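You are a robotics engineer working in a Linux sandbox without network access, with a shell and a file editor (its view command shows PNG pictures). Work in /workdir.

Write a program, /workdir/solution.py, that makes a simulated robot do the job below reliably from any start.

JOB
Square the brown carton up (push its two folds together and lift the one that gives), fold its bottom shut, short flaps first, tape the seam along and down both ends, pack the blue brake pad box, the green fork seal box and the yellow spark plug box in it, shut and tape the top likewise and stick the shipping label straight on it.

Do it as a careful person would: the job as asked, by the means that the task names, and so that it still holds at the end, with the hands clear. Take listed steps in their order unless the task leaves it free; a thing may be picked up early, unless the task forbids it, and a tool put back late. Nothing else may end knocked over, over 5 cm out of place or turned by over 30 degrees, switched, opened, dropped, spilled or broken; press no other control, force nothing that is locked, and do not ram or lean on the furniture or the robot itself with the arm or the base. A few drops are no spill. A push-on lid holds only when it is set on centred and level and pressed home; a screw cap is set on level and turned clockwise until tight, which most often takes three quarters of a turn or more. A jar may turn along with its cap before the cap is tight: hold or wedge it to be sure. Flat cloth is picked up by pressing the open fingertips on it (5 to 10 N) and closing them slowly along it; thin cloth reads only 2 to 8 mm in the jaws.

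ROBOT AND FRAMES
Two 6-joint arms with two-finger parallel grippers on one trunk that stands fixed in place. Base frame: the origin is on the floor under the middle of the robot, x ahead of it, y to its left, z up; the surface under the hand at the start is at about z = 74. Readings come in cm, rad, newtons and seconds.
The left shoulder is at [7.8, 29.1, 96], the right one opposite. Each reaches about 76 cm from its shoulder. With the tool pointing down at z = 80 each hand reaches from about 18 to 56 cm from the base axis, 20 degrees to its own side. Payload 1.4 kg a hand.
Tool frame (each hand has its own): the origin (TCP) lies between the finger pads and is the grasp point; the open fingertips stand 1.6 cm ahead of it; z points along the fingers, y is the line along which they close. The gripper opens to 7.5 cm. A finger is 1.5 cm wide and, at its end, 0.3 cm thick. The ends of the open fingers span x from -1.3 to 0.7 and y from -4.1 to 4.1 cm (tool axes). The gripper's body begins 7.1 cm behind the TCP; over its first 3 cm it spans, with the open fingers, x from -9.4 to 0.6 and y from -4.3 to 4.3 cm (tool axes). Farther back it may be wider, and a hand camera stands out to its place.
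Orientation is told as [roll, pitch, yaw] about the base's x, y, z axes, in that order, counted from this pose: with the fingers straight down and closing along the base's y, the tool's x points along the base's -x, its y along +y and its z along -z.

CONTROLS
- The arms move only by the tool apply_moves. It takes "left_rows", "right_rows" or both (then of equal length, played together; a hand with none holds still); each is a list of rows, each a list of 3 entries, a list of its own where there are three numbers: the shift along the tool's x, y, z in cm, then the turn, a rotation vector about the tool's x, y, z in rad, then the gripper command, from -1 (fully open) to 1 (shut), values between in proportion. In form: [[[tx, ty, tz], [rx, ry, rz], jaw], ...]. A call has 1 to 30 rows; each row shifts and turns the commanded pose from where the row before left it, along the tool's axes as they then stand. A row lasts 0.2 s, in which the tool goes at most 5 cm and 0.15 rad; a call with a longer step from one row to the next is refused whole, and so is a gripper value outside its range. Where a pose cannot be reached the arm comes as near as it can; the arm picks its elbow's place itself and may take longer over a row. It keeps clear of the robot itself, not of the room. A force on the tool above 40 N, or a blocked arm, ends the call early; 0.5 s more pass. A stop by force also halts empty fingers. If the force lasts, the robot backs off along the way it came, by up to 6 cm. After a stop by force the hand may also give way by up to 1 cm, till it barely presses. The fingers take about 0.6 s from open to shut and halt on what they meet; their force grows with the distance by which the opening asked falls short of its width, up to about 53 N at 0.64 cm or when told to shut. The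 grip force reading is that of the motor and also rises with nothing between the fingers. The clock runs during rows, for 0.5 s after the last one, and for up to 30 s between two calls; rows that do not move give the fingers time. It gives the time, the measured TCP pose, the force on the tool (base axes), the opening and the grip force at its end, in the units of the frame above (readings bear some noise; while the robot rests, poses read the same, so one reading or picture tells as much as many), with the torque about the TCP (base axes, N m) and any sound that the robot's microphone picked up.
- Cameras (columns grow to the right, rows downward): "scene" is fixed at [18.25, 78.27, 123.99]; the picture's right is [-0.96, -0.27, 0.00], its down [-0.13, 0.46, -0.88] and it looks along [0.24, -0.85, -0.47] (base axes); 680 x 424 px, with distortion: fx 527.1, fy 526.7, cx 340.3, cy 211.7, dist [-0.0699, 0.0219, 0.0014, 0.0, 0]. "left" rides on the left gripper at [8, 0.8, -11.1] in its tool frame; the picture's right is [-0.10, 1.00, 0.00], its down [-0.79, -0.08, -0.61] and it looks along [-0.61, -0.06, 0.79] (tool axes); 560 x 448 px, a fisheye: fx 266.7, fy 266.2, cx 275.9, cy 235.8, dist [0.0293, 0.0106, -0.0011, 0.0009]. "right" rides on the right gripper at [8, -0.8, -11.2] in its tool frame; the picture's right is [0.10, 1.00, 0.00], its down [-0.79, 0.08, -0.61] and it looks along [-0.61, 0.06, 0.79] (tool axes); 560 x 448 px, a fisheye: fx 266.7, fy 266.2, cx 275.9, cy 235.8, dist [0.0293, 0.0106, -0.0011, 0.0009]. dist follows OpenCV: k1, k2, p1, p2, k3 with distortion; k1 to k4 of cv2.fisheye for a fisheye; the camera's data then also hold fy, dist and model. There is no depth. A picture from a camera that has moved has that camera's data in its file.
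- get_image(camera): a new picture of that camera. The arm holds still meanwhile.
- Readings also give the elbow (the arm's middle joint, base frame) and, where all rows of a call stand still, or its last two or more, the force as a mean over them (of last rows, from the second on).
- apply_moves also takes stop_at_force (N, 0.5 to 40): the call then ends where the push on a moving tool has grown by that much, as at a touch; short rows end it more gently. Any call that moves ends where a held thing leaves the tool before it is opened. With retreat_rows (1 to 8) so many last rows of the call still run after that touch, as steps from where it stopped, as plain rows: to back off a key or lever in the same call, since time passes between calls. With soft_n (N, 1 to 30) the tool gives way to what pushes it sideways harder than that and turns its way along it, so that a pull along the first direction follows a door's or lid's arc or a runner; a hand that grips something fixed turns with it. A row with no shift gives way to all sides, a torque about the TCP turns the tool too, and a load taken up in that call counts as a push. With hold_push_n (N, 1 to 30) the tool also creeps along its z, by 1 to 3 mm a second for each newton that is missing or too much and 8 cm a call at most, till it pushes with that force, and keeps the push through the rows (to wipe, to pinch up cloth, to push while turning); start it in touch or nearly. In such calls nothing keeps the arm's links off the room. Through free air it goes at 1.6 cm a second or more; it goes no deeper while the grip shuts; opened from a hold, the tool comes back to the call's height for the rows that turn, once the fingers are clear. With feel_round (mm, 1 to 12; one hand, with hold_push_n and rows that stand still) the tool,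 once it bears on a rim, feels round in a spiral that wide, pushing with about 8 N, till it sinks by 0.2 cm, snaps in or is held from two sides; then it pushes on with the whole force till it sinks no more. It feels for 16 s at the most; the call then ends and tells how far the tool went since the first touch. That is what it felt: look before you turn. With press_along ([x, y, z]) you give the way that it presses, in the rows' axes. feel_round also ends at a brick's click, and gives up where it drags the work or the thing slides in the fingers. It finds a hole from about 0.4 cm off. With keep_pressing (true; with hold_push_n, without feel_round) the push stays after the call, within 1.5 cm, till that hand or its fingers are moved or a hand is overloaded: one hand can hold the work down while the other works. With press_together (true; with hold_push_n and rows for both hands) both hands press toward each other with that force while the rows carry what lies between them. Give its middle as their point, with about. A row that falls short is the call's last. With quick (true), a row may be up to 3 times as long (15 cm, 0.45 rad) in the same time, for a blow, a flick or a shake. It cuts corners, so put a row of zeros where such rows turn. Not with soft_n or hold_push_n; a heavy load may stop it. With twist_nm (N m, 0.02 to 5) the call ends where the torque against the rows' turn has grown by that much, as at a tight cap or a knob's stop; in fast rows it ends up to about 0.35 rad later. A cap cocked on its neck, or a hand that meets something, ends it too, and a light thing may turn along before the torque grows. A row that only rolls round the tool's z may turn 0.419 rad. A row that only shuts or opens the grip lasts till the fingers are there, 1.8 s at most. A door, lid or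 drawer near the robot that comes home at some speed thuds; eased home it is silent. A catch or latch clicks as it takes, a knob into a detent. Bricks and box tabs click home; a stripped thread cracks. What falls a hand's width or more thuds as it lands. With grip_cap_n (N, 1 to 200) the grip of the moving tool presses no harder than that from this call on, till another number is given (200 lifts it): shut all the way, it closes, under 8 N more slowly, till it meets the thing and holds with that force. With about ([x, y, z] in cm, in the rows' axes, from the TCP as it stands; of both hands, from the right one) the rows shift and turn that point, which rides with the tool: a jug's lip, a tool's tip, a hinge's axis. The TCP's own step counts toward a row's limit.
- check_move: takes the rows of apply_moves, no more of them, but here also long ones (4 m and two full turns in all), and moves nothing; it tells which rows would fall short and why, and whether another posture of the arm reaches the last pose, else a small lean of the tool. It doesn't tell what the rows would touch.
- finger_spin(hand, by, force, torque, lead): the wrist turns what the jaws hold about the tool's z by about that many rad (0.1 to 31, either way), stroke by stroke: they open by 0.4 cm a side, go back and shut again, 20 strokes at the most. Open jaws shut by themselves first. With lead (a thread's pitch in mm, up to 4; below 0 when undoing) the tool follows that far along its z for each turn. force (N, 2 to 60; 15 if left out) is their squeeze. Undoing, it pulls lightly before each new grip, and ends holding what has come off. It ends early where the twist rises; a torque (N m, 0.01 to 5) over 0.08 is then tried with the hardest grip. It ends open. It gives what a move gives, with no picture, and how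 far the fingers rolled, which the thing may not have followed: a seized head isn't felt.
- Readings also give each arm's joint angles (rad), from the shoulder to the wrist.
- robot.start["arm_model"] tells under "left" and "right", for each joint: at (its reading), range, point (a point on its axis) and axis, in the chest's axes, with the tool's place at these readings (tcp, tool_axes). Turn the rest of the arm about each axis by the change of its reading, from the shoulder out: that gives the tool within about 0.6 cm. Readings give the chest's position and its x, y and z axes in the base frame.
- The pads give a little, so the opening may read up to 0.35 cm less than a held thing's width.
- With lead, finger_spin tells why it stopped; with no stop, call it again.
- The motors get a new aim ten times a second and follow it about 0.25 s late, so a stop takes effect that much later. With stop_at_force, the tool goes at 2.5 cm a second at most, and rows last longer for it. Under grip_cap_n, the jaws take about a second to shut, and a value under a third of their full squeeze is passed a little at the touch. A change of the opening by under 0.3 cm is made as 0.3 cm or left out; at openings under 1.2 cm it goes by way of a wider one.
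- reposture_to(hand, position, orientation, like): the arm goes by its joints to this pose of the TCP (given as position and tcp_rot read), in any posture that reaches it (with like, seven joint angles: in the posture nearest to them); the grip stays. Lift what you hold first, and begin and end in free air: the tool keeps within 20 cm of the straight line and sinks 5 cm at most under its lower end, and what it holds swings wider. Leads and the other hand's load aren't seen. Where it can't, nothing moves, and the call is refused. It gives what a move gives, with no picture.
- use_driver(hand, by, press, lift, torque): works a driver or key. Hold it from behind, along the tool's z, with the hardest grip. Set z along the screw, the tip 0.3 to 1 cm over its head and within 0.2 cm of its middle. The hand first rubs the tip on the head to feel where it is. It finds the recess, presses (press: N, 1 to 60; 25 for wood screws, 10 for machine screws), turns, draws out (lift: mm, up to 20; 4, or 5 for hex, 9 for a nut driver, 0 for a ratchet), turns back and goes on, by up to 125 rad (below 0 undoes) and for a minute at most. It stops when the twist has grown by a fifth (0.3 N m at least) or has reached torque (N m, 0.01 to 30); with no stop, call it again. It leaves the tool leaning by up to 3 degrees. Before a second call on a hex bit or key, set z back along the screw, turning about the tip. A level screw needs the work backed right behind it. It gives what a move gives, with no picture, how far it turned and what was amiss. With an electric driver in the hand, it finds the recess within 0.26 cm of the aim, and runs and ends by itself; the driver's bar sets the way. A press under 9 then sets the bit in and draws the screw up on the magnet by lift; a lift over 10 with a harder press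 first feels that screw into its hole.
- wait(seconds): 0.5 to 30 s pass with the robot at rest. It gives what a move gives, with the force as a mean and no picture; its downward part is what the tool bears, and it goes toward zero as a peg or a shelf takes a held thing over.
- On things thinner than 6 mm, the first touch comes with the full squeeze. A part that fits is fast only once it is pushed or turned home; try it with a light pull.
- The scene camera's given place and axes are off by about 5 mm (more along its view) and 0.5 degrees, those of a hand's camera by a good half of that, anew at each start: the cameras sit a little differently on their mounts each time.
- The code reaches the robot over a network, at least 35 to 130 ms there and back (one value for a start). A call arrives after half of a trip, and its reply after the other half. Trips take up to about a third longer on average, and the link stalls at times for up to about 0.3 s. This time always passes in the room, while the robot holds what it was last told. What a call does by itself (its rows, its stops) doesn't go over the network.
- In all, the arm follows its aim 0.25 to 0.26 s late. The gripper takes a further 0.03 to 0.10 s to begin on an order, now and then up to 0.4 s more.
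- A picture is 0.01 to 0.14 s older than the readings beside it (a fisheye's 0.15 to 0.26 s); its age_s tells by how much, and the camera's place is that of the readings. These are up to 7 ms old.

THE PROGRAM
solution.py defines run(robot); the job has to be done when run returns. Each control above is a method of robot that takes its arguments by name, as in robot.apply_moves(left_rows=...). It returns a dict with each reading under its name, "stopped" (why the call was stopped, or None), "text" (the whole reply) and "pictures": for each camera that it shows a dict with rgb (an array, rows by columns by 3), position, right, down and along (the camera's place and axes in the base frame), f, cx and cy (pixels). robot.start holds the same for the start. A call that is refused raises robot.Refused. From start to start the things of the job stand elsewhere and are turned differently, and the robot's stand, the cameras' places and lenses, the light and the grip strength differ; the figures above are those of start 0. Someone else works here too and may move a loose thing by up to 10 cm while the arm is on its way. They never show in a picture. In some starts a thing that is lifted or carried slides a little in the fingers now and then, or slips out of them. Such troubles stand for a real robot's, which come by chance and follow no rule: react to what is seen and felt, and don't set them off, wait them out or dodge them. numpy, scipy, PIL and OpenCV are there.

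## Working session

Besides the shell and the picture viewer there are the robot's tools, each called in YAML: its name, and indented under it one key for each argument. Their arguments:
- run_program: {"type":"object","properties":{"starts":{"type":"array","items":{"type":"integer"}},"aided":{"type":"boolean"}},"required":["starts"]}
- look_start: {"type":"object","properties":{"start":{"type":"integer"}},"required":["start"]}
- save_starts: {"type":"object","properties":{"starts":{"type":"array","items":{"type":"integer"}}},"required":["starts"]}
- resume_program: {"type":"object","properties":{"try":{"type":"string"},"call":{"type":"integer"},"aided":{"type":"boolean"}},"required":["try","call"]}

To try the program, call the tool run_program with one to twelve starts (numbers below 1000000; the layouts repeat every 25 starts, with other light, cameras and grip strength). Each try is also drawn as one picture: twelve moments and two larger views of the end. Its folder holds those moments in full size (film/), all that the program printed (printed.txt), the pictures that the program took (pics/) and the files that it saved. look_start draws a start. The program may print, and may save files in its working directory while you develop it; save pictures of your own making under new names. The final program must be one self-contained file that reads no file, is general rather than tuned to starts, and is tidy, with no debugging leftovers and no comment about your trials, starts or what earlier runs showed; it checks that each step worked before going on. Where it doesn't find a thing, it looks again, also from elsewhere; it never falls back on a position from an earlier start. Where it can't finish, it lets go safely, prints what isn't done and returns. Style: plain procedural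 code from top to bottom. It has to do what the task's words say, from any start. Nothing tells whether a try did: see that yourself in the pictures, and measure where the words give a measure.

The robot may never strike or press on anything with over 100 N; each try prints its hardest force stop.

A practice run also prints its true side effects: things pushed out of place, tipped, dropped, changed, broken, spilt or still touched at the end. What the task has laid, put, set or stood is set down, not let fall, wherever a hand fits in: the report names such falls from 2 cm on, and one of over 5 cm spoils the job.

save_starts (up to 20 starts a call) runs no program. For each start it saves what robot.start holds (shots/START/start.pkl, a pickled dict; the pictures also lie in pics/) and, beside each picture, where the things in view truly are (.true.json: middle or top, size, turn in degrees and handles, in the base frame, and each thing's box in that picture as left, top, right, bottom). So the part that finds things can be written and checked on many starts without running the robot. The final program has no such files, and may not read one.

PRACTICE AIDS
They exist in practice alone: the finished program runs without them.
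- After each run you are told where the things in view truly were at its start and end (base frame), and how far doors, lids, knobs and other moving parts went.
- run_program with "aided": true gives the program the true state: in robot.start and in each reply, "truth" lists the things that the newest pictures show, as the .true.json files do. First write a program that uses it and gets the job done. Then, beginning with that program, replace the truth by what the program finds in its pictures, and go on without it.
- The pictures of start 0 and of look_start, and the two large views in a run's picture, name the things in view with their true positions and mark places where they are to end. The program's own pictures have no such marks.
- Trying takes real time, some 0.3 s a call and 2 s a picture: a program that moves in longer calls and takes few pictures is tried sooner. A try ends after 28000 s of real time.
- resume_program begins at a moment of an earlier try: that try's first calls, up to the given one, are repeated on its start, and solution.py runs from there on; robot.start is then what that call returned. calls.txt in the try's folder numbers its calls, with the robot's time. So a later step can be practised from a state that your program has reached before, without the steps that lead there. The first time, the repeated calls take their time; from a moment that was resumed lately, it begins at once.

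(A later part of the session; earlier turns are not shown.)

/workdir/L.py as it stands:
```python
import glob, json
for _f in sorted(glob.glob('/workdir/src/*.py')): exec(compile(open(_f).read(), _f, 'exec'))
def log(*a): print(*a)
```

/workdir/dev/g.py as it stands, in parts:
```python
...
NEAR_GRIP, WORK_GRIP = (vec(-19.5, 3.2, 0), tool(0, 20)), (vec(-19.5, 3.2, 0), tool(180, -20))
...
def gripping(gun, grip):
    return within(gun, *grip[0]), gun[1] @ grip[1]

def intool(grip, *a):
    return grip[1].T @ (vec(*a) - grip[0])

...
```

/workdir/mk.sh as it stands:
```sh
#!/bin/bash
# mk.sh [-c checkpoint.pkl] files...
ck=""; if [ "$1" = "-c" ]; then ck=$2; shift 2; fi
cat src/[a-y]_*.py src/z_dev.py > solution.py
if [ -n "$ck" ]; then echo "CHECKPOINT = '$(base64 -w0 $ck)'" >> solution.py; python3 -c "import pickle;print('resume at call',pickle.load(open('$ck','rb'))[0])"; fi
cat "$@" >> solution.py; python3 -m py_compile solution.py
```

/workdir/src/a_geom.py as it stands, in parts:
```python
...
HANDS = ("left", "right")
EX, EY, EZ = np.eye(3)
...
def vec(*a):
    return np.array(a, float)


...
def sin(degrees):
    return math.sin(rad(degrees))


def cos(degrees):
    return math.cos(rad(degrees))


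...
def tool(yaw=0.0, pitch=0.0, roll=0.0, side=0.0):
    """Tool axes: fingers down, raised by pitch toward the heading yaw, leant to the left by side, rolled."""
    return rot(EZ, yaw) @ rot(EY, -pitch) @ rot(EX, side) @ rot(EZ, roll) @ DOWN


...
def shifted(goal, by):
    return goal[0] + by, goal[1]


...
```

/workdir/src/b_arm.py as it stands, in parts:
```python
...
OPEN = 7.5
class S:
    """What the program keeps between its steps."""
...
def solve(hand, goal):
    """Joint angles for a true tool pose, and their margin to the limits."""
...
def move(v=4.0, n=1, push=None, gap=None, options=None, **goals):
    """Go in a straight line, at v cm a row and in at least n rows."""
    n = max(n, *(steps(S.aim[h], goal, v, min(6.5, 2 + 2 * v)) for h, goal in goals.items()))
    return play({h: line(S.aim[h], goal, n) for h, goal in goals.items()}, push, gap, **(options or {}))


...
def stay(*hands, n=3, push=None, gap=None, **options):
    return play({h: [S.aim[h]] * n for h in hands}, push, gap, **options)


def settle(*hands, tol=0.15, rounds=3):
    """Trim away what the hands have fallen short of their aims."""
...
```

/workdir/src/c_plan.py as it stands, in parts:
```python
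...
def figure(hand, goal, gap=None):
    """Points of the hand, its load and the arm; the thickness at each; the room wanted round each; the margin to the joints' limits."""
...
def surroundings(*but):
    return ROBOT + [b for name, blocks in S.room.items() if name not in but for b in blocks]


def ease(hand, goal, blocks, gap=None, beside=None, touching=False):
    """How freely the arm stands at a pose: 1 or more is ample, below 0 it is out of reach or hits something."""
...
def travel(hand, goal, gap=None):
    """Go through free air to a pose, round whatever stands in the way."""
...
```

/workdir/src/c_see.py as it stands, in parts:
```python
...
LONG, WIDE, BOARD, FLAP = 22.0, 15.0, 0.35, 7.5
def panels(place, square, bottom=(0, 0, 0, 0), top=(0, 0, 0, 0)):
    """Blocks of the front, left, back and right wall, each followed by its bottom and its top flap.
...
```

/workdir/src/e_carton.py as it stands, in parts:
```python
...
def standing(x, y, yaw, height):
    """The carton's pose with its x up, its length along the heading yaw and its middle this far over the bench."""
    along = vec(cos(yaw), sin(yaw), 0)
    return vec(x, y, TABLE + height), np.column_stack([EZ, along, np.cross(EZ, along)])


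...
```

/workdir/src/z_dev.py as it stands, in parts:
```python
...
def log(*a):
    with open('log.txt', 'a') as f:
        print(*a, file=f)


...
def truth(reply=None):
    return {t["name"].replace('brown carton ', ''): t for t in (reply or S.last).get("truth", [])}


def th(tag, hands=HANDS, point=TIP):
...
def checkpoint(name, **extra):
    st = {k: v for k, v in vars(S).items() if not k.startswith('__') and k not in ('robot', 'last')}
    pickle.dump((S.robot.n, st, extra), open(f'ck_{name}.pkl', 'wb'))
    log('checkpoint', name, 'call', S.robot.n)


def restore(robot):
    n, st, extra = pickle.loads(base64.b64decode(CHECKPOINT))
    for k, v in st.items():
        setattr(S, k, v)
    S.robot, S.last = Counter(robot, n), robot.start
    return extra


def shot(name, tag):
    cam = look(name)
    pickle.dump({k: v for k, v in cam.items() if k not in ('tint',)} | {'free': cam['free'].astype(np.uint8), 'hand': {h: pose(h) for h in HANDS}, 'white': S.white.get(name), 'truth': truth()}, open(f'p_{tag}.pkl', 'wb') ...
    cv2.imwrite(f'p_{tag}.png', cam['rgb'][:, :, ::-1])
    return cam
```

```bash
cd /workdir; cat dev/e15.py | head -75; cat dev/e16.py dev/e17.py; ls runs | tr '\n' ' '
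```

```text
def pinch(hand, place, shape, flap):
    """Take an upright flap by its upper edge, near the hand's own end."""
    blocks = panels(place, *shape)
    c, A, _ = blocks[3 * flap + 2]
    along = A[:, 1] * np.sign(A[:, 1] @ (c - vec(6, 30 * side_of(hand), 0)) if abs(A[1, 1]) < 0.5 else -side_of(hand) * A[1, 1])
    def pose_at(x, up=0.0):
        R = tool(heading(along) + 180 * x[2], x[0])
        return c + EZ * (FLAP / 2 - 1.5 + up) + along * x[1], R
    rest = surroundings("carton") + [b for i, b in enumerate(blocks) if i != 3 * flap + 2]
    def judge(x):
        yield (9.5 - abs(x[1])) / 2
        yield (-x[1] - 2) / 2
        for up in (0, 4):
            yield ease(hand, pose_at((x[0], x[1], 0), up), rest, 3.0, touching=True)
    x, e = choose(judge, (30, -6), (25, 3))
    log('pinch', hand, x, e)
    x = (*x, 0)
    travel(hand, pose_at(x, 4), 3.0)
    settle(hand)
    move(v=1, **{hand: pose_at(x)})
    settle(hand)
    stay(hand, n=6, gap={hand: 0}, grip_cap_n=25); th('pinch')
    return pose_at(x, 4)


def fold_one(hand, place, shape, flap, held, limit, seconds, force):
    square, lower, upper = shape
    toward = np.sign((panels(place, *shape)[3 * held][0] - place[0]) @ panels(place, *shape)[3 * flap][1][:, 1])

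    def blocks(angle):
        now = square + (88 - square) * min(1, angle / 30)
        return panels(shifted(place, (held - 1) * WIDE / 2 * (cos(now) - cos(square)) * place[1][:, 1]), now, lower, [angle if k == flap else a for k, a in enumerate(upper)])

    def face(angle, aside=0.0):
        c, A, _ = blocks(max(angle, 0))[3 * flap + 2]
        return c + A @ vec(np.interp(angle, (30, 70, 120), (6.0, 6.5, 5.5)) - FLAP / 2, aside, -BOARD / 2 + min(angle, 0) / 10), -A[:, 2]

    def pose_at(hand, x, angle):
        return fingertips(*face(angle, np.interp(angle, (70, 110), (4.5 * toward, np.clip(x[3], -2, 2)))), leaning(x))

    fixed = surroundings("carton")
    route = plan("fold the flap", pose_at, (limit, 135, 105, 70, 35, -18), lambda a: fixed + blocks(max(a, 0)),
                 {hand: outward(hand, place[0], 25, 0)}, (20, 20, 35, 2), 0, -0.6)
    travel(hand, route(hand, -18), 0)
    S.push[hand] = (np.zeros(3), TIP)
    settle(hand); th('ready')
    def go(a, b, f):
        n = int(abs(b - a) / 4.5) + 2
        play({hand: [route(hand, t) for t in np.linspace(a, b, n)[1:]]}, {hand: -f * face(b)[1]}); th('a%d' % b, [hand])
    def hold(s):
        S.last = S.robot.wait(seconds=s); th('held%d' % s, [hand])
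    go(-18, 30, 2); go(30, 135, 3); go(135, 50, 0); hold(5)
    go(50, 135, 3); go(135, 50, 0)
    go(50, 135, 3); hold(8); go(135, 50, 0)
    go(50, 135, 3); hold(30); go(135, 50, 0); hold(30)
    go(50, 150, 4); hold(8); go(150, 50, 0)
    go(50, limit, 5); hold(8); go(limit, 50, 0); hold(30)


def run(robot):
    restore(robot)
    pl = standing(41.6, -16.7, 112.7, 12.6); shape = (97, (0,) * 4, (0,) * 4)
    S.room['carton'] = panels(pl, *shape)
    out = pinch('left', pl, shape, 2)
    fold_one('right', pl, shape, 3, 2, 165, 8, 3.0)
    shape = (90, (0,) * 4, (0, 0, 0, 90)); S.room['carton'] = panels(pl, *shape)
    travel('right', PARK['right'], OPEN)
    stay('left', gap=dict(left=3)); move(left=out)
    travel('left', PARK['left'], OPEN); th('end')
    checkpoint('short1')
    shot('scene', 'a')

def run(robot):
    restore(robot)
    pl = standing(41.85, -15.7, 114, 12.6); shape = (92.3, (0,) * 4, (0, 0, 0, 75))
    S.room['carton'] = panels(pl, *shape)
    out = pinch('right', pl, shape, 2)
    go = folder('left', *folding('left', pl, shape, 1, 2, 128))
    go(-18, 40, 2.5); go(40, 90, 3); go(90, 128, 3); hold(30); go(128, 50, 0)
    shape = (91, (0,) * 4, (0, 75, 0, 75)); S.room['carton'] = panels(pl, *shape)
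    travel('left', PARK['left'], OPEN)
    stay('right', gap=dict(right=3)); move(right=out)
    travel('right', PARK['right'], OPEN); th('end')
    checkpoint('short2')

def run(robot):
    restore(robot)
    pl = standing(42.45, -15.8, 113, 12.6); shape = (92.5, (0,) * 4, (0, 79, 0, 75))
    S.room['carton'] = panels(pl, *shape)
    out = pinch('left', pl, shape, 0)
    go = folder('right', *folding('right', pl, shape, 2, 0, 92))
    go(-18, 15, 2.5); go(15, 30, 4); go(30, 50, 5); go(50, 70, 5); go(70, 92, 6); hold(8); go(92, 30, 0)
    shape = (91, (0,) * 4, (0, 90, 55, 90)); S.room['carton'] = panels(pl, *shape)
    travel('right', PARK['right'], OPEN)
    stay('left', gap=dict(left=3)); move(left=out)
    travel('left', PARK['left'], OPEN); th('end')
    checkpoint('long1')
003_start3 004_start0 005_start0 006_start0 006_start1 006_start2 007_start18 008_start18 009_start18 010_start18 011_start18 012_start18 013_start18 014_start18 015_start18 016_start18 017_start18 018_start18 019_start18 020_start18 021_start9 022_start9 023_start30 023_start57 023_start9 024_start9 025_start34 025_start9 026_start9 027_start0 027_start1 028_start0 028_start1 029_start1 030_start1 031_start1 032_start1 033_start1 034_start1 035_start1 036_start1 037_start1 038_start1 039_start1 040_start1 041_start1 042_start1 043_start1 044_start1 045_start1 046_start1 047_start1 048_start1 049_start1 050_start1 051_start1 052_start1 053_start1 054_start1 055_start1 056_start1 
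```

```bash
cd /workdir; grep -l "gamma\|taping\|def tape" dev/*.py; cat dev/e9.py dev/e10.py | head -60; ls shots/1/pics runs/035_start1 runs/037_start1 runs/039_start1 runs/040_start1; cat crop.py mont.py
```

```text
def run(robot):
    restore(robot)
    pl = lying(49.1, -12.1, -1, 88)
    C = lambda x, y, z: pl[0] + pl[1] @ vec(x, y, z)
    RL = tool(-30, 25)
    p, R = S.aim['right']
    move(right=(p + vec(-12, 0, 0), R), gap=dict(right=0))
    def P(a, r=6.0, off=0.5):
        return at(C(-5.1 - r * cos(a) - off * sin(a), -3, 7.67 - r * sin(a) + off * cos(a)), tool(25, 15 + 0.45 * min(max(a, 0), 110)), TIP)
    swing(left=at(C(0, 9.5, 12), RL, TIP), right=P(-30))
    move(v=1, left=at(C(0, 9.5, 7.9), RL, TIP), push=dict(left=(0, 0, -12))); th('hold')
    def go(a0, a1, F=0):
        n = int(abs(a1 - a0) / 6) + 1
        play(dict(right=[P(a) for a in np.linspace(a0, a1, n + 1)[1:]]), push=dict(right=(F * sin(a1), 0, -F * cos(a1))))
    go(-30, 45, 1); th('45', ['right']); go(45, -10); th('free', [])
    for hold in (0, 5, 30):
        go(-10, 90, 2); th('90', ['right'])
        if hold: S.last = S.robot.wait(seconds=hold); th('held', ['right'])
        go(90, -10); th('free', [])
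    S.last = S.robot.wait(seconds=30); th('later', [])
    go(-10, 110, 2); th('110', ['right']); go(110, 125, 4); th('125', ['right'])
    go(125, -10); th('free', [])

def run(robot):
    restore(robot)
    pl = lying(49.1, -12.1, -1, 88)
    C = lambda x, y, z: pl[0] + pl[1] @ vec(x, y, z)
    RL = tool(-91, 50)
    p, R = S.aim['right']
    move(right=(p + vec(-8, -8, 0), R))
    take_gun_1()
    PL = vec(-1.0, 0, 1.6)
    swing(left=at(C(0, 16, 6), RL, PL), gap=dict(left=OPEN))
    move(v=1, left=at(C(0, 11.4, 0), RL, PL)); settle('left'); th('hold')
    g = lambda x, y, yaw: tp((C(x, y, 0), rot(EZ, yaw)))
    move(v=3, right=g(-3, -22, 20)); move(v=2, right=g(-3, -14.5, 55)); settle('right'); rep('near')
    checkpoint('wall')
    move(v=0.4, right=g(-3, -12.5, 55), left=S.aim['left'], push=dict(right=(0, 6, 0), left=(0, -6, 0))); rep('press')
    move(v=0.6, right=g(4, -12.5, 55)); rep('run'); shot('scene', 'a'); shot('right', 'ar')
    move(v=0.6, right=g(5, -16, 55), left=S.aim['left'], push=dict(right=(0, 0, 0), left=(0, 0, 0))); rep('off'); shot('scene', 'b')
    move(v=2, right=g(0, -28, 20)); rep('off'); shot('scene', 'c'); shot('right', 'cr')
runs/035_start1:
calls.txt
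film
film.png
log.txt
p_b0.pkl
p_b0.png
p_b1.pkl
p_b1.png
p_b2.pkl
p_b2.png
p_b3.pkl
p_b3.png
pics
printed.txt
solution.py

runs/037_start1:
calls.txt
film
film.png
log.txt
printed.txt
solution.py

runs/039_start1:
calls.txt
ck_wall.pkl
film
film.png
log.txt
p_a.pkl
p_a.png
p_ar.pkl
p_ar.png
p_b.pkl
p_b.png
p_c.pkl
p_c.png
p_cr.pkl
p_cr.png
pics
printed.txt
solution.py

runs/040_start1:
calls.txt
film
film.png
log.txt
p_c.pkl
p_c.png
pics
printed.txt
solution.py

shots/1/pics:
000_left.json
000_left.png
000_left.true.json
000_right.json
000_right.png
000_right.true.json
000_scene.json
000_scene.png
000_scene.true.json
import sys,cv2,os,numpy as np,pickle
from L import *
# crop.py out cols scale x,y,z halfpx files(pkl)...
out,cols,sc=sys.argv[1],int(sys.argv[2]),float(sys.argv[3]); P=vec(*map(float,sys.argv[4].split(','))); h=int(sys.argv[5])
if os.path.exists(out): os.remove(out)
ims=[]
for f in sys.argv[6:]:
    cam=pickle.load(open(f,'rb')); u,v=project(cam,P)[0]
    im=cv2.getRectSubPix(np.ascontiguousarray(cam['rgb'][:,:,::-1]),(2*h,2*h),(float(u),float(v)))
    im=cv2.resize(im,None,fx=sc,fy=sc,interpolation=cv2.INTER_CUBIC)
    cv2.putText(im,f.split('/')[-1][2:-4],(3,14),0,0.5,(0,255,0),1); ims.append(im)
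H,W=ims[0].shape[:2]; M=np.zeros(((len(ims)+cols-1)//cols*H,cols*W,3),np.uint8)
for k,im in enumerate(ims): M[k//cols*H:k//cols*H+H,k%cols*W:k%cols*W+W]=im
cv2.imwrite(out,M)
import sys,cv2,glob,numpy as np
# mont.py out cols scale files...
out,cols,sc=sys.argv[1],int(sys.argv[2]),float(sys.argv[3])
import os
if os.path.exists(out): os.remove(out)
fs=sys.argv[4:]
ims=[]
for f in fs:
    im=cv2.imread(f)
    im=cv2.resize(im,None,fx=sc,fy=sc,interpolation=cv2.INTER_CUBIC if sc>1 else cv2.INTER_AREA)
    cv2.putText(im,f.split('/')[-1][:-4],(3,14),0,0.5,(0,255,0),1)
    ims.append(im)
H=max(i.shape[0] for i in ims);W=max(i.shape[1] for i in ims)
rows=(len(ims)+cols-1)//cols
M=np.zeros((rows*H,cols*W,3),np.uint8)
for k,im in enumerate(ims):
    M[k//cols*H:k//cols*H+im.shape[0],k%cols*W:k%cols*W+im.shape[1]]=im
cv2.imwrite(out,M)
```

```bash
cd /workdir; ls runs/01[0-9]_start18/p_*.png runs/02*/p_*.png 2>/dev/null | head -60 | tr '\n' ' '; python3 mont.py v/a.png 2 1.0 runs/039_start1/p_ar.png runs/039_start1/p_a.png shots/1/pics/000_right.png runs/056_start1/p_a.png
```

```text
(no output)
```

View /workdir/v/a.png

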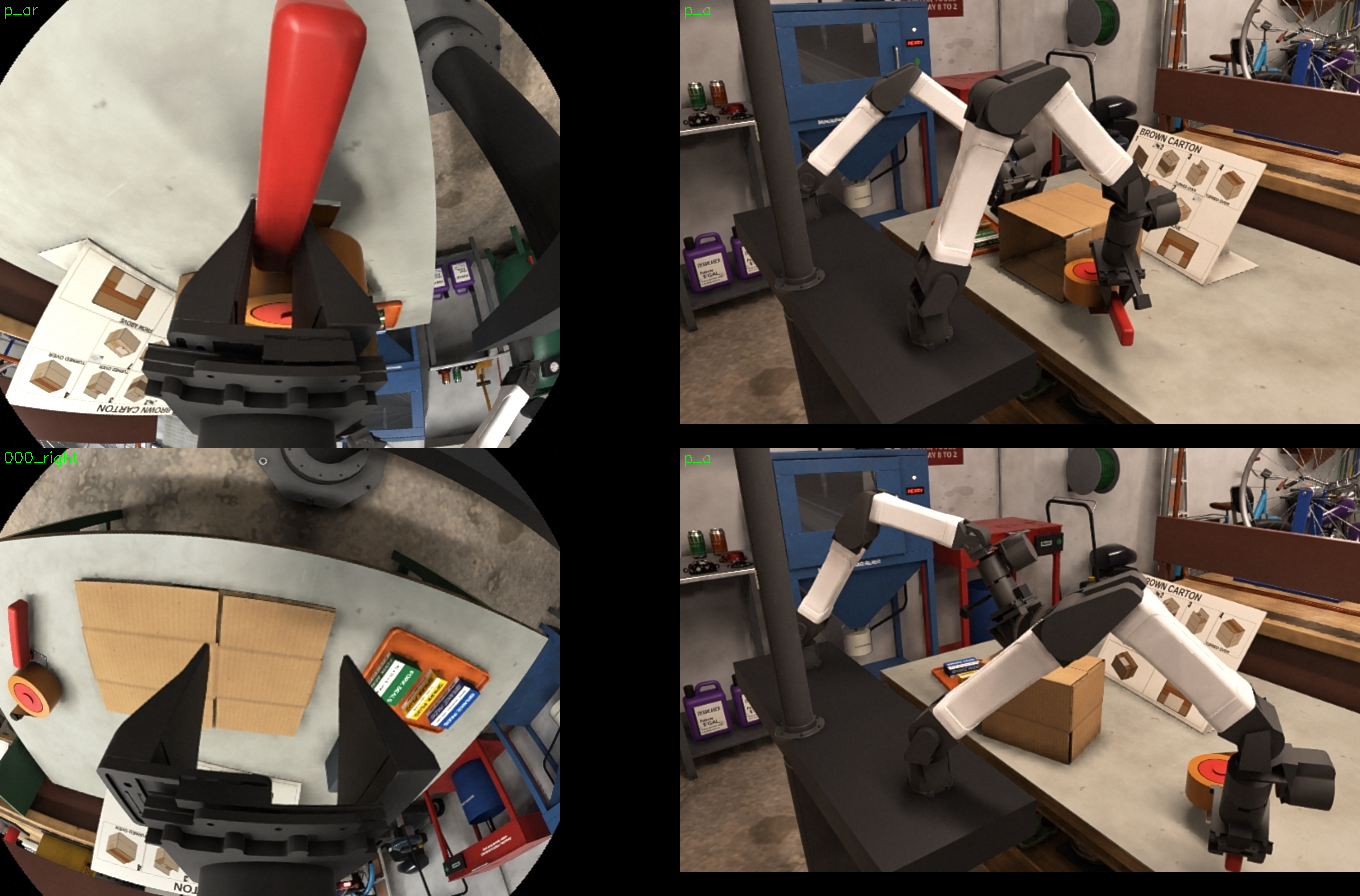

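```bash
cd /workdir; cat >> dev/g.py <<'E'

ROLLER = 1.15

def taping(place, along, high, lean, aside=0.0):
    """The gun's pose with its roller's axis this far along the seam and this high over the carton's top."""
    d = place[1][:, 1] * np.sign(place[1][1, 1])
    u, v = -(EZ * cos(lean) + d * sin(lean)), -d * cos(lean) + EZ * sin(lean)
    w = np.cross(u, v)
    return gripping((place[0] + along * d + (5.3 + high) * EZ + aside * w, np.column_stack([u, v, w])), WORK_GRIP)

SEEN = {}
def rep(tag, hands=HANDS):
    th(tag, hands, intool(WORK_GRIP, 0, 0, 0))
    for k, t in truth().items():
        if k not in SEEN and not re.search('flap|wall|box|label|inside|carton$', k) or 'tape' in k and 'gun' not in k:
            log('     ', {a: b for a, b in t.items() if a not in ('box',)})
        SEEN[k] = 1
E
cat > dev/e23.py <<'E'

def run(robot):
    restore(robot)
    pl = standing(42.04, -14.64, 108.3, 12.6); shape = (89, (0,) * 4, (90,) * 4)
    S.room['carton'] = panels(pl, *shape)
    d = pl[1][:, 1]
    END = LONG / 2 + BOARD + ROLLER
    g = lambda *a: taping(pl, *a)
    for a in ((-END - 3, -5.5, 0), (-END, -5.5, 0), (-END, 0, 0), (-END + 1, ROLLER, 5), (-2, ROLLER, 10), (END, 0, 55), (END, -5.5, 60)):
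        log(a, solve('right', g(*a)), ease('right', g(*a), surroundings('carton'), beside=figure('left', S.aim['left'])))
    travel('right', g(-END - 3.5, -5.5, 0)); settle('right'); rep('near'); shot('scene', 'a'); shot('right', 'ar')
    move(v=0.5, right=g(-END - 0.8, -5.5, 0)); settle('right'); rep('close')
    checkpoint('wall')
    move(v=0.3, n=4, right=g(-END, -5.5, 0), push=dict(right=6 * d)); rep('press')
    move(v=0.5, right=g(-END, -3, 0)); rep('up')
    move(v=0.5, right=g(-END, -0.5, 0)); rep('up'); shot('scene', 'b'); shot('right', 'br')
    move(v=0.3, right=g(-END + 0.35, 0.8, 0), push=dict(right=4 * d - 4 * EZ)); rep('corner')
    move(v=0.3, right=g(-END + 1.5, ROLLER, 0), push=dict(right=-7 * EZ)); rep('top')
    move(v=0.5, right=g(-7, ROLLER, 3)); rep('top')
    move(v=0.5, right=g(-3, ROLLER, 5)); rep('top'); shot('scene', 'c'); shot('right', 'cr'); shot('left', 'cl')
    checkpoint('half')
E
./mk.sh -c ck_shut.pkl dev/f.py dev/g.py dev/h.py dev/e23.py; python3 dry.py 1; grep -v '#' /tmp/dry/log.txt | cut -c1-250
```

```text
resume at call 247
1 dry ok 10 calls 23 s
(-15.5, -5.5, 0) (array([-0.23, -0.15,  2.1 ,  0.04,  1.05, -0.16]), np.float64(0.9414517255585118)) 1.5
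(-12.5, -5.5, 0) (array([-0.14, -0.21,  2.16,  0.03,  1.13, -0.12]), np.float64(0.889455719305499)) 1.5
(-12.5, 0, 0) (array([-0.14, -0.22,  1.94,  0.25,  1.13, -0.11]), np.float64(1.0951846873223943)) 1.5
(-11.5, 1.15, 5) (array([-0.02, -0.26,  1.93,  0.28,  1.27, -0.15]), np.float64(1.1146116605784415)) 1.5
(-2, 1.15, 10) (array([ 0.44, -0.32,  1.97,  0.28,  1.73, -0.06]), np.float64(1.0737118578850884)) 1.422890288918396
(12.5, 0, 55) (array([ 1.3 ,  0.5 ,  1.45,  0.25,  2.76, -0.33]), np.float64(0.3291184571616781)) -0.8879830209471382
(12.5, -5.5, 60) (array([ 1.32,  0.63,  1.55,  0.02,  2.8 , -0.41]), np.float64(0.2849280390494915)) 0.3039611939482066
checkpoint wall call 252
checkpoint half call 264
```

resume_program:
  try: "056_start1"
  call: 247
  aided: true

```text
start 1: the program ran to its end; ended at 608 s after 22 calls; force stops 0; side effects: pc carton back bottom is still touched; pc carton front bottom is still touched; pc gun is still touched; picture: runs/057_start1/film.png
truly, at the start (base frame, cm): brown carton middle [48.0, -12.0, 74.2], turned -90.0 degrees; blue brake pad box middle [46.6, 25.2, 75.8], turned -9.0 degrees; brown carton inside top [43.5, -12.0, 81.8], turned -90.0 degrees; green fork seal box middle [43.9, 10.5, 75.7], turned -10.0 degrees; yellow spark plug box middle [45.8, 17.7, 75.7], turned -8.0 degrees; shipping label middle [59.9, 13.0, 81.5], turned -90.0 degrees; brown carton left bottom flap middle [39.5, -8.5, 74.8], turned to 0.0 degrees (shut 90.0, open 0.0); brown carton front bottom flap middle [39.1, -12.0, 74.2], turned to 0.0 degrees (shut 90.0, open 0.0); brown carton left wall middle [48.0, -8.5, 74.8], turned to 2.0 degrees (shut 90.0, open 0.0); brown carton back bottom flap middle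 [39.1, -27.0, 75.1], turned to 0.0 degrees (shut 90.0, open 0.0); brown carton right bottom flap middle [39.5, -30.5, 74.4], turned to -0.0 degrees (shut 90.0, open 0.0); brown carton back wall middle [48.0, -27.0, 75.1], turned to 178.0 degrees (shut 90.0, open 0.0); brown carton left top flap middle [56.5, -8.5, 74.8], turned to 0.0 degrees (shut 90.0, open 0.0); brown carton front top flap middle [56.9, -12.0, 74.2], turned to 0.0 degrees (shut 90.0, open 0.0); brown carton right wall middle [48.0, -30.5, 74.4], turned to 2.0 degrees (shut 90.0, open 0.0); brown carton back top flap middle [56.9, -27.0, 75.1], turned to 0.0 degrees (shut 90.0, open 0.0)
truly, at the end (base frame, cm): brown carton middle [34.6, -16.4, 86.6], turned -73.0 degrees; blue brake pad box middle [46.6, 25.2, 75.8], turned -9.0 degrees; brown carton inside top [41.9, -14.1, 91.1], turned -73.0 degrees; green fork seal box middle [43.9, 10.5, 75.7], turned -10.0 degrees; yellow spark plug box middle [45.8, 17.7, 75.7], turned -8.0 degrees; shipping label middle [59.9, 13.0, 81.5], turned -90.0 degrees; brown carton left bottom flap middle [39.8, -6.9, 91.2], turned to 92.4 degrees (shut 90.0, open 0.0); brown carton front bottom flap middle [38.2, -15.3, 91.7], turned to 90.5 degrees (shut 90.0, open 0.0); brown carton back bottom flap middle [45.5, -12.7, 91.7], turned to 90.4 degrees (shut 90.0, open 0.0); red tape gun middle [43.7, -26.8, 104.2], turned -99.0 degrees; brown carton left wall middle [38.6, -3.3, 86.6], turned to 91.3 degrees (shut 90.0, open 0.0); brown carton back wall middle [49.2, -11.5, 86.6], turned to 88.7 degrees (shut 90.0, open 0.0); brown carton right bottom flap middle [43.9, -21.0, 91.0], turned to 94.8 degrees (shut 90.0, open 0.0); brown carton left top flap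 middle [38.6, -3.3, 78.1], turned to 1.1 degrees (shut 90.0, open 0.0); brown carton front top flap middle [34.6, -16.4, 77.8], turned to 1.0 degrees (shut 90.0, open 0.0); brown carton back top flap middle [49.1, -11.6, 77.8], turned to 1.1 degrees (shut 90.0, open 0.0)
truly, parts that move: brown carton left bottom flap turns from 90 (shut) to 0 (open) degrees: 0 at the start, 0 to 95 on the way, 92.4 at the end; brown carton front bottom flap turns from 90 (shut) to 0 (open) degrees: 0 at the start, 0 to 90.5 on the way, 90.5 at the end; brown carton left wall turns from 90 (shut) to 0 (open) degrees: 2 at the start, 2 to 92.4 on the way, 91.3 at the end; brown carton back bottom flap turns from 90 (shut) to 0 (open) degrees: 0 at the start, -1.2 to 90.4 on the way, 90.4 at the end; brown carton right bottom flap turns from 90 (shut) to 0 (open) degrees: -0 at the start, -0 to 95.3 on the way, 94.8 at the end; brown carton back wall turns from 90 (shut) to 0 (open) degrees: 178 at the start, 87.6 to 178 on the way, 88.7 at the end; brown carton left top flap turns from 90 (shut) to 0 (open) degrees: 0 at the start, 0 to 1.1 on the way, 1.1 at the end; brown carton front top flap turns from 90 (shut) to 0 (open) degrees: 0 at the start, -0.3 to 2.7 on the way, 1 at the end
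```

```bash
cd /workdir; R=runs/057_start1; tail -n +8 $R/log.txt | cut -c1-260; cp $R/ck_*.pkl .; python3 mont.py v/a.png 3 0.8 $R/p_a.png $R/p_b.png $R/p_c.png $R/p_br.png $R/p_cr.png $R/p_cl.png
```

```text
near   #252 [35.0, -16.7, 86.6] -71.0 90 bb=90 fb=90 lb=92 rb=95 bt=1 ft=1 lt=1 lw=91 L[39.3  3.2 77.9] e[-0.3  0.   0.3] F[ 0  1 20] g4.5 R[ 47.  -29.6  86.2] e[-0.1  0.2 -0.2] F[ 0  1 -6] g2.2
      {'name': 'red tape gun', 'centre': [49.0, -34.0, 100.7], 'size': [30.7, 12.5, 5.8], 'yaw': 25.0, 'tilt': 91, 'foot_top_z': [85.3, 116.1], 'handles': [[48.3, -32.4, 110.1]]}
close  #257 [35.0, -16.7, 86.6] -71.0 90 bb=90 fb=90 lb=92 rb=95 bt=1 ft=1 lt=1 lw=91 L[39.3  3.2 77.9] e[-0.3  0.   0.3] F[ 0  1 20] g4.5 R[ 46.3 -27.2  86.5] e[0.1 0.  0.1] F[ 0  0 -2] g2.2
checkpoint wall call 257
press  #258 [35.0, -16.7, 86.6] -71.0 90 bb=90 fb=90 lb=92 rb=95 bt=1 ft=1 lt=1 lw=91 L[39.3  3.2 77.9] e[-0.3  0.   0.3] F[-1  1 20] g4.5 R[ 46.2 -26.5  86.3] e[ 0.2  0.  -0.1] F[ 5 -8 -3] g2.2
   !! 259  heard: rip
up     #259 [35.0, -16.7, 86.6] -71.0 90 bb=90 fb=90 lb=92 rb=95 bt=1 ft=1 lt=1 lw=91 L[39.3  3.2 77.9] e[-0.3  0.   0.3] F[ 1  1 20] g4.5 R[ 45.9 -26.5  88.3] e[-0.  -0.  -0.6] F[ 3 -7 -7] g2.2
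   !! 260  heard: rip
up     #260 [35.0, -16.7, 86.6] -71.0 90 bb=90 fb=90 lb=92 rb=95 bt=1 ft=1 lt=1 lw=91 L[39.3  3.3 77.9] e[-0.3  0.   0.3] F[-2  2 20] g4.5 R[ 46.  -26.5  91. ] e[ 0.  -0.  -0.4] F[ 2 -7 -7] g2.2
   !! 263  heard: rip
corner #263 [35.0, -16.7, 86.6] -71.0 90 bb=90 fb=90 lb=92 rb=95 bt=1 ft=1 lt=1 lw=91 L[39.3  3.2 77.9] e[-0.3  0.   0.3] F[ 0  2 19] g4.5 R[ 45.6 -25.9  92.2] e[-0.3  0.3 -0.5] F[ 2 -5 -3] g2.2
top    #264 [35.0, -16.7, 86.6] -71.0 90 bb=90 fb=90 lb=92 rb=95 bt=1 ft=1 lt=1 lw=91 L[39.3  3.2 77.9] e[-0.3  0.   0.3] F[ 0  1 19] g4.5 R[ 43.1 -27.2  90.6] e[-2.4 -2.2 -2.4] F[ 1 -3 -3] g2.2
top    #265 [35.0, -16.7, 86.6] -71.0 90 bb=90 fb=90 lb=92 rb=95 bt=1 ft=1 lt=1 lw=91 L[39.3  3.3 77.9] e[-0.3  0.   0.3] F[ 0  1 19] g4.5 R[ 42.1 -27.5  89. ] e[-2.2 -6.2 -4.1] F[ 5 -6 -2] g2.2
top    #266 [34.6, -16.4, 86.6] -73.0 90 bb=90 fb=90 lb=92 rb=95 bt=1 ft=1 lt=1 lw=91 L[39.2  3.5 77.9] e[-0.4  0.3  0.4] F[-1  2 20] g4.5 R[ 41.  -27.   89.2] e[-2.  -9.5 -3.8] F[ 6 -7 -4] g2.2
checkpoint half call 269
```

View /workdir/v/a.png

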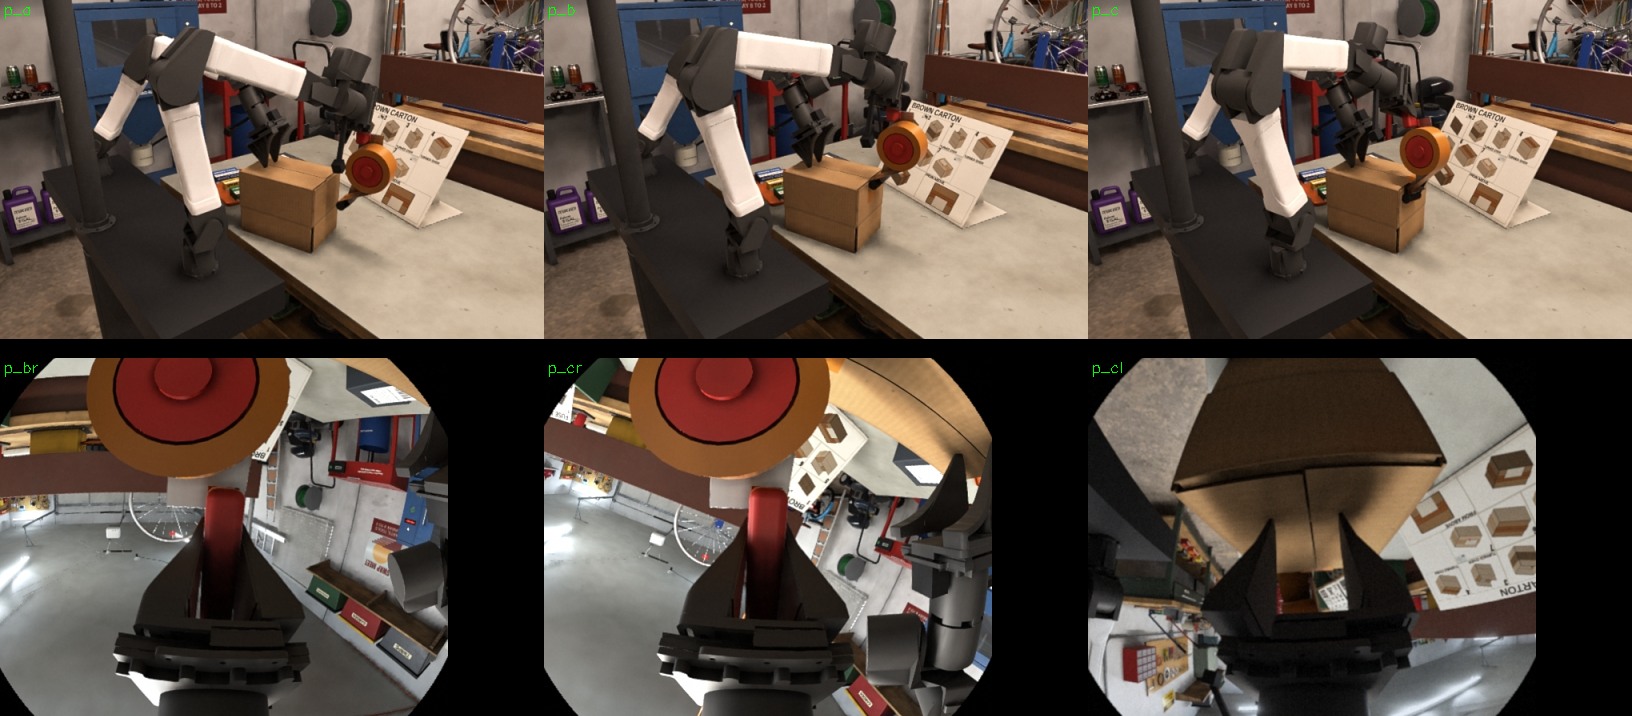

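```bash
cd /workdir; R=runs/057_start1; python3 crop.py v/a.png 3 4 45.5,-25,89 65 $R/p_a.pkl $R/p_b.pkl $R/p_c.pkl; grep -n "rip" -B1 -A1 $R/calls.txt | cut -c1-300 | head
```

```text
(no output)
```

View /workdir/v/a.png

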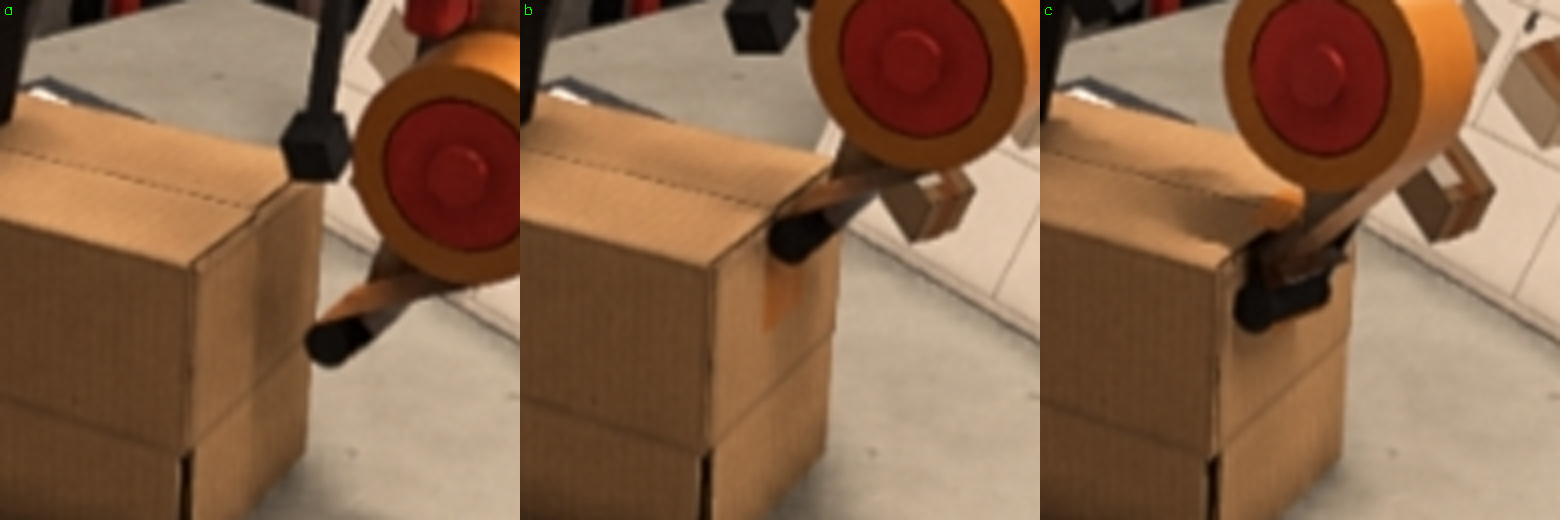

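```bash
cd /workdir; cat > dev/e24.py <<'E'

def run(robot):
    restore(robot)
    pl = standing(42.04, -14.64, 108.3, 12.6); shape = (89, (0,) * 4, (90,) * 4)
    S.room['carton'] = panels(pl, *shape)
    d = pl[1][:, 1]
    END = LONG / 2 + BOARD + ROLLER
    g = lambda *a: taping(pl, *a)
    R = ['right']
    move(v=0.3, n=4, right=g(-END, -5.5, 0), push=dict(right=4 * d)); rep('press', R)
    move(v=0.5, right=g(-END, -3, 0), push=dict(right=4 * d + 2 * EZ)); rep('up', R)
    move(v=0.5, right=g(-END, -0.5, 0), push=dict(right=3 * d + 2 * EZ)); rep('up', R)
    move(v=0.3, right=g(-END + 0.5, ROLLER, 0), push=dict(right=2.5 * d + 1 * EZ)); rep('corner', R)
    move(v=0.3, right=g(-END + 2, ROLLER, 0), push=dict(right=2.5 * d)); rep('top', R)
    move(v=0.3, right=g(-END + 3, ROLLER, 0), push=dict(right=2.5 * d - 6 * EZ)); rep('top', R)
    move(v=0.5, right=g(-6, ROLLER, 3)); rep('top', R)
    move(v=0.5, right=g(-2, ROLLER, 5)); rep('top', R); shot('scene', 'a')
    checkpoint('half')
    stay('left', push=dict(left=0 * EZ))
    move(v=1, left=shifted(S.aim['left'], 4 * EZ + 4 * d)); rep('let go', R)
    travel('left', (vec(42, 30, 100), tool(-20, 20)), OPEN)
    move(v=0.7, right=g(4, ROLLER, 25)); rep('top', R)
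    move(v=0.7, right=g(10, ROLLER, 50)); rep('top', R); shot('scene', 'b')
    checkpoint('end')
    move(v=0.3, right=g(END - 0.3, ROLLER - 0.3, 55), push=dict(right=2 * d - 2 * EZ)); rep('corner', R)
    move(v=0.3, right=g(END, -1, 60), push=dict(right=-1 * d - 2.5 * EZ)); rep('down', R)
    move(v=0.4, right=g(END, -5.5, 65), push=dict(right=-2 * d - 2.5 * EZ)); rep('down', R); shot('scene', 'c'); shot('left', 'cl')
    checkpoint('down')
E
./mk.sh -c ck_wall.pkl dev/f.py dev/g.py dev/h.py dev/e24.py; python3 dry.py 1; grep -v '#' /tmp/dry/log.txt | cut -c1-250
```

```text
resume at call 257
1 dry ok 16 calls 38 s
checkpoint half call 266
checkpoint end call 272
checkpoint down call 277
```

resume_program:
  try: "057_start1"
  call: 257
  aided: true

```text
start 1: the program ran to its end; ended at 634 s after 20 calls; force stops 0; side effects: pc gun is still touched; picture: runs/058_start1/film.png
truly, at the start (base frame, cm): brown carton middle [48.0, -12.0, 74.2], turned -90.0 degrees; blue brake pad box middle [46.6, 25.2, 75.8], turned -9.0 degrees; brown carton inside top [43.5, -12.0, 81.8], turned -90.0 degrees; green fork seal box middle [43.9, 10.5, 75.7], turned -10.0 degrees; yellow spark plug box middle [45.8, 17.7, 75.7], turned -8.0 degrees; shipping label middle [59.9, 13.0, 81.5], turned -90.0 degrees; brown carton left bottom flap middle [39.5, -8.5, 74.8], turned to 0.0 degrees (shut 90.0, open 0.0); brown carton front bottom flap middle [39.1, -12.0, 74.2], turned to 0.0 degrees (shut 90.0, open 0.0); brown carton left wall middle [48.0, -8.5, 74.8], turned to 2.0 degrees (shut 90.0, open 0.0); brown carton back bottom flap middle [39.1, -27.0, 75.1], turned to 0.0 degrees (shut 90.0, open 0.0); brown carton right bottom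 flap middle [39.5, -30.5, 74.4], turned to -0.0 degrees (shut 90.0, open 0.0); brown carton back wall middle [48.0, -27.0, 75.1], turned to 178.0 degrees (shut 90.0, open 0.0); brown carton left top flap middle [56.5, -8.5, 74.8], turned to 0.0 degrees (shut 90.0, open 0.0); brown carton front top flap middle [56.9, -12.0, 74.2], turned to 0.0 degrees (shut 90.0, open 0.0); brown carton right wall middle [48.0, -30.5, 74.4], turned to 2.0 degrees (shut 90.0, open 0.0); brown carton back top flap middle [56.9, -27.0, 75.1], turned to 0.0 degrees (shut 90.0, open 0.0)
truly, at the end (base frame, cm): brown carton middle [35.3, -17.4, 86.6], turned -72.0 degrees; blue brake pad box middle [46.6, 25.2, 75.8], turned -9.0 degrees; brown carton inside top [42.5, -14.9, 91.1], turned -72.0 degrees; green fork seal box middle [43.9, 10.5, 75.7], turned -10.0 degrees; yellow spark plug box middle [45.8, 17.7, 75.7], turned -8.0 degrees; shipping label middle [59.9, 13.0, 81.5], turned -90.0 degrees; red tape gun middle [35.1, 8.2, 95.6], turned -72.0 degrees; brown carton left wall middle [39.0, -4.2, 86.6], turned to 91.2 degrees (shut 90.0, open 0.0); brown carton left bottom flap middle [40.2, -7.8, 91.2], turned to 92.4 degrees (shut 90.0, open 0.0); orange spares tray middle [45.4, 17.8, 74.7], turned -99.0 degrees; brown carton left top flap middle [39.0, -4.2, 78.2], turned to 1.0 degrees (shut 90.0, open 0.0); brown carton back bottom flap middle [46.1, -13.4, 91.7], turned to 90.4 degrees (shut 90.0, open 0.0); brown carton front bottom flap middle [38.9, -16.1, 91.7], turned to 90.5 degrees (shut 90.0, open 0.0); brown carton back wall middle [49.7, -12.2, 86.6], turned to 88.8 degrees (shut 90.0, open 0.0); label feeder middle [62.5, 13.0, 77.7], turned -90.0 degrees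; brown carton back top flap middle [49.7, -12.2, 77.8], turned to 1.2 degrees (shut 90.0, open 0.0)
truly, parts that move: brown carton left bottom flap turns from 90 (shut) to 0 (open) degrees: 0 at the start, 0 to 92.6 on the way, 92.4 at the end; brown carton front bottom flap turns from 90 (shut) to 0 (open) degrees: 0 at the start, 0 to 90.5 on the way, 90.5 at the end; brown carton left wall turns from 90 (shut) to 0 (open) degrees: 2 at the start, 2 to 91.2 on the way, 91.2 at the end; brown carton back bottom flap turns from 90 (shut) to 0 (open) degrees: 0 at the start, 0 to 90.4 on the way, 90.4 at the end; brown carton right bottom flap turns from 90 (shut) to 0 (open) degrees: -0 at the start, -0 to 94.8 on the way, 94.8 at the end; brown carton back wall turns from 90 (shut) to 0 (open) degrees: 178 at the start, 88.8 to 178 on the way, 88.8 at the end; brown carton left top flap turns from 90 (shut) to 0 (open) degrees: 0 at the start, 0 to 1.1 on the way, 1 at the end; brown carton front top flap turns from 90 (shut) to 0 (open) degrees: 0 at the start, 0 to 1 on the way, 0.9 at the end
```

```bash
cd /workdir; R=runs/058_start1; cat $R/log.txt | grep -v "{'name" | cut -c1-200; cp $R/ck_*.pkl .; python3 crop.py v/b.png 3 3 42,-14,92 90 $R/p_a.pkl $R/p_b.pkl $R/p_c.pkl; python3 mont.py v/c.png 2 1.2 $R/p_c.png $R/p_cl.png; python3 mont.py v/a.png 1 1 v/b.png v/c.png
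```

```text
press  #258 [35.0, -16.7, 86.6] -71.0 90 bb=90 fb=90 lb=92 rb=95 bt=1 ft=1 lt=1 lw=91 R[ 46.1 -26.6  86.3] e[ 0.1 -0.  -0.1] F[ 4 -6 -4] g2.2
   !! 259  heard: rip
up     #259 [35.0, -16.7, 86.6] -71.0 90 bb=90 fb=90 lb=92 rb=95 bt=1 ft=1 lt=1 lw=91 R[ 46.6 -26.3  89.4] e[0.7 0.2 0.5] F[ 1 -4 -7] g2.2
   !! 260  heard: rip
up     #260 [35.0, -16.7, 86.6] -71.0 90 bb=90 fb=90 lb=92 rb=95 bt=1 ft=1 lt=1 lw=91 R[ 45.9 -23.3  92.6] e[-0.1  3.3  1.2] F[ 0  0 -5] g2.2
corner #261 [35.0, -16.7, 86.6] -71.0 90 bb=90 fb=90 lb=92 rb=95 bt=1 ft=1 lt=1 lw=91 R[ 44.5 -22.4  93.2] e[-1.3  3.6  0.1] F[-1  0 -6] g2.2
top    #262 [35.0, -16.7, 86.6] -71.0 90 bb=90 fb=90 lb=92 rb=95 bt=1 ft=1 lt=1 lw=91 R[ 43.9 -21.3  92.9] e[-1.4  3.4 -0.2] F[ 3  0 -2] g2.2
   !! 263  heard: snap, rip
top    #263 [35.0, -16.7, 86.6] -71.0 90 bb=90 fb=90 lb=92 rb=95 bt=1 ft=1 lt=1 lw=91 R[ 43.7 -20.9  92.8] e[-1.3  2.8 -0.2] F[ 2 -1  4] g2.2
   !! 264  heard: rip, rip
top    #264 [35.0, -16.7, 86.6] -71.0 90 bb=90 fb=90 lb=93 rb=95 bt=1 ft=1 lt=1 lw=91 R[ 42.8 -17.4  92.8] e[-1.1  2.9 -0.2] F[ 0 -1  2] g2.2
   !! 265  heard: rip
top    #265 [35.0, -16.7, 86.6] -71.0 90 bb=90 fb=90 lb=93 rb=95 bt=1 ft=1 lt=1 lw=91 R[ 41.7 -13.7  92.8] e[-1.   2.8 -0.2] F[ 1 -1  1] g2.2
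checkpoint half call 266
let go #268 [35.0, -16.7, 86.6] -71.0 90 bb=90 fb=90 lb=93 rb=95 bt=1 ft=1 lt=1 lw=91 R[ 41.7 -13.7  92.9] e[-1.   2.9 -0.2] F[ 2 -1  3] g2.2
   !! 270  heard: rip, rip, rip
top    #270 [35.0, -16.7, 86.6] -71.0 90 bb=90 fb=90 lb=92 rb=95 lt=1 lw=91 R[40.6 -6.8 93. ] e[-0.2  4.1 -0. ] F[-2 -3  0] g2.2
   !! 271  heard: snap
top    #271 [35.3, -17.4, 86.6] -72.0 90 bb=90 fb=90 lb=92 rb=95 bt=1 lt=1 lw=91 R[37.6  1.4 88.2] e[-1.3  6.6 -4.9] F[-1 -5 -6] g2.2
checkpoint end call 272
corner #273 [35.3, -17.4, 86.6] -72.0 90 bb=90 fb=90 lb=92 rb=95 bt=1 lt=1 lw=91 R[37.7  1.3 90.1] e[-0.5  4.3 -2.7] F[ 0 -5 -5] g2.2
down   #274 [35.3, -17.4, 86.6] -72.0 90 bb=90 fb=90 lb=92 rb=95 bt=1 lt=1 lw=91 R[38.  -1.4 89.3] e[-0.1  1.3 -1.6] F[-1  0 -2] g2.2
down   #275 [35.3, -17.4, 86.6] -72.0 90 bb=90 fb=90 lb=92 bt=1 ft=1 lt=1 lw=91 R[37.8 -2.6 85. ] e[-0.3  0.2 -1.4] F[ 0 -2 -3] g2.2
checkpoint down call 277
```

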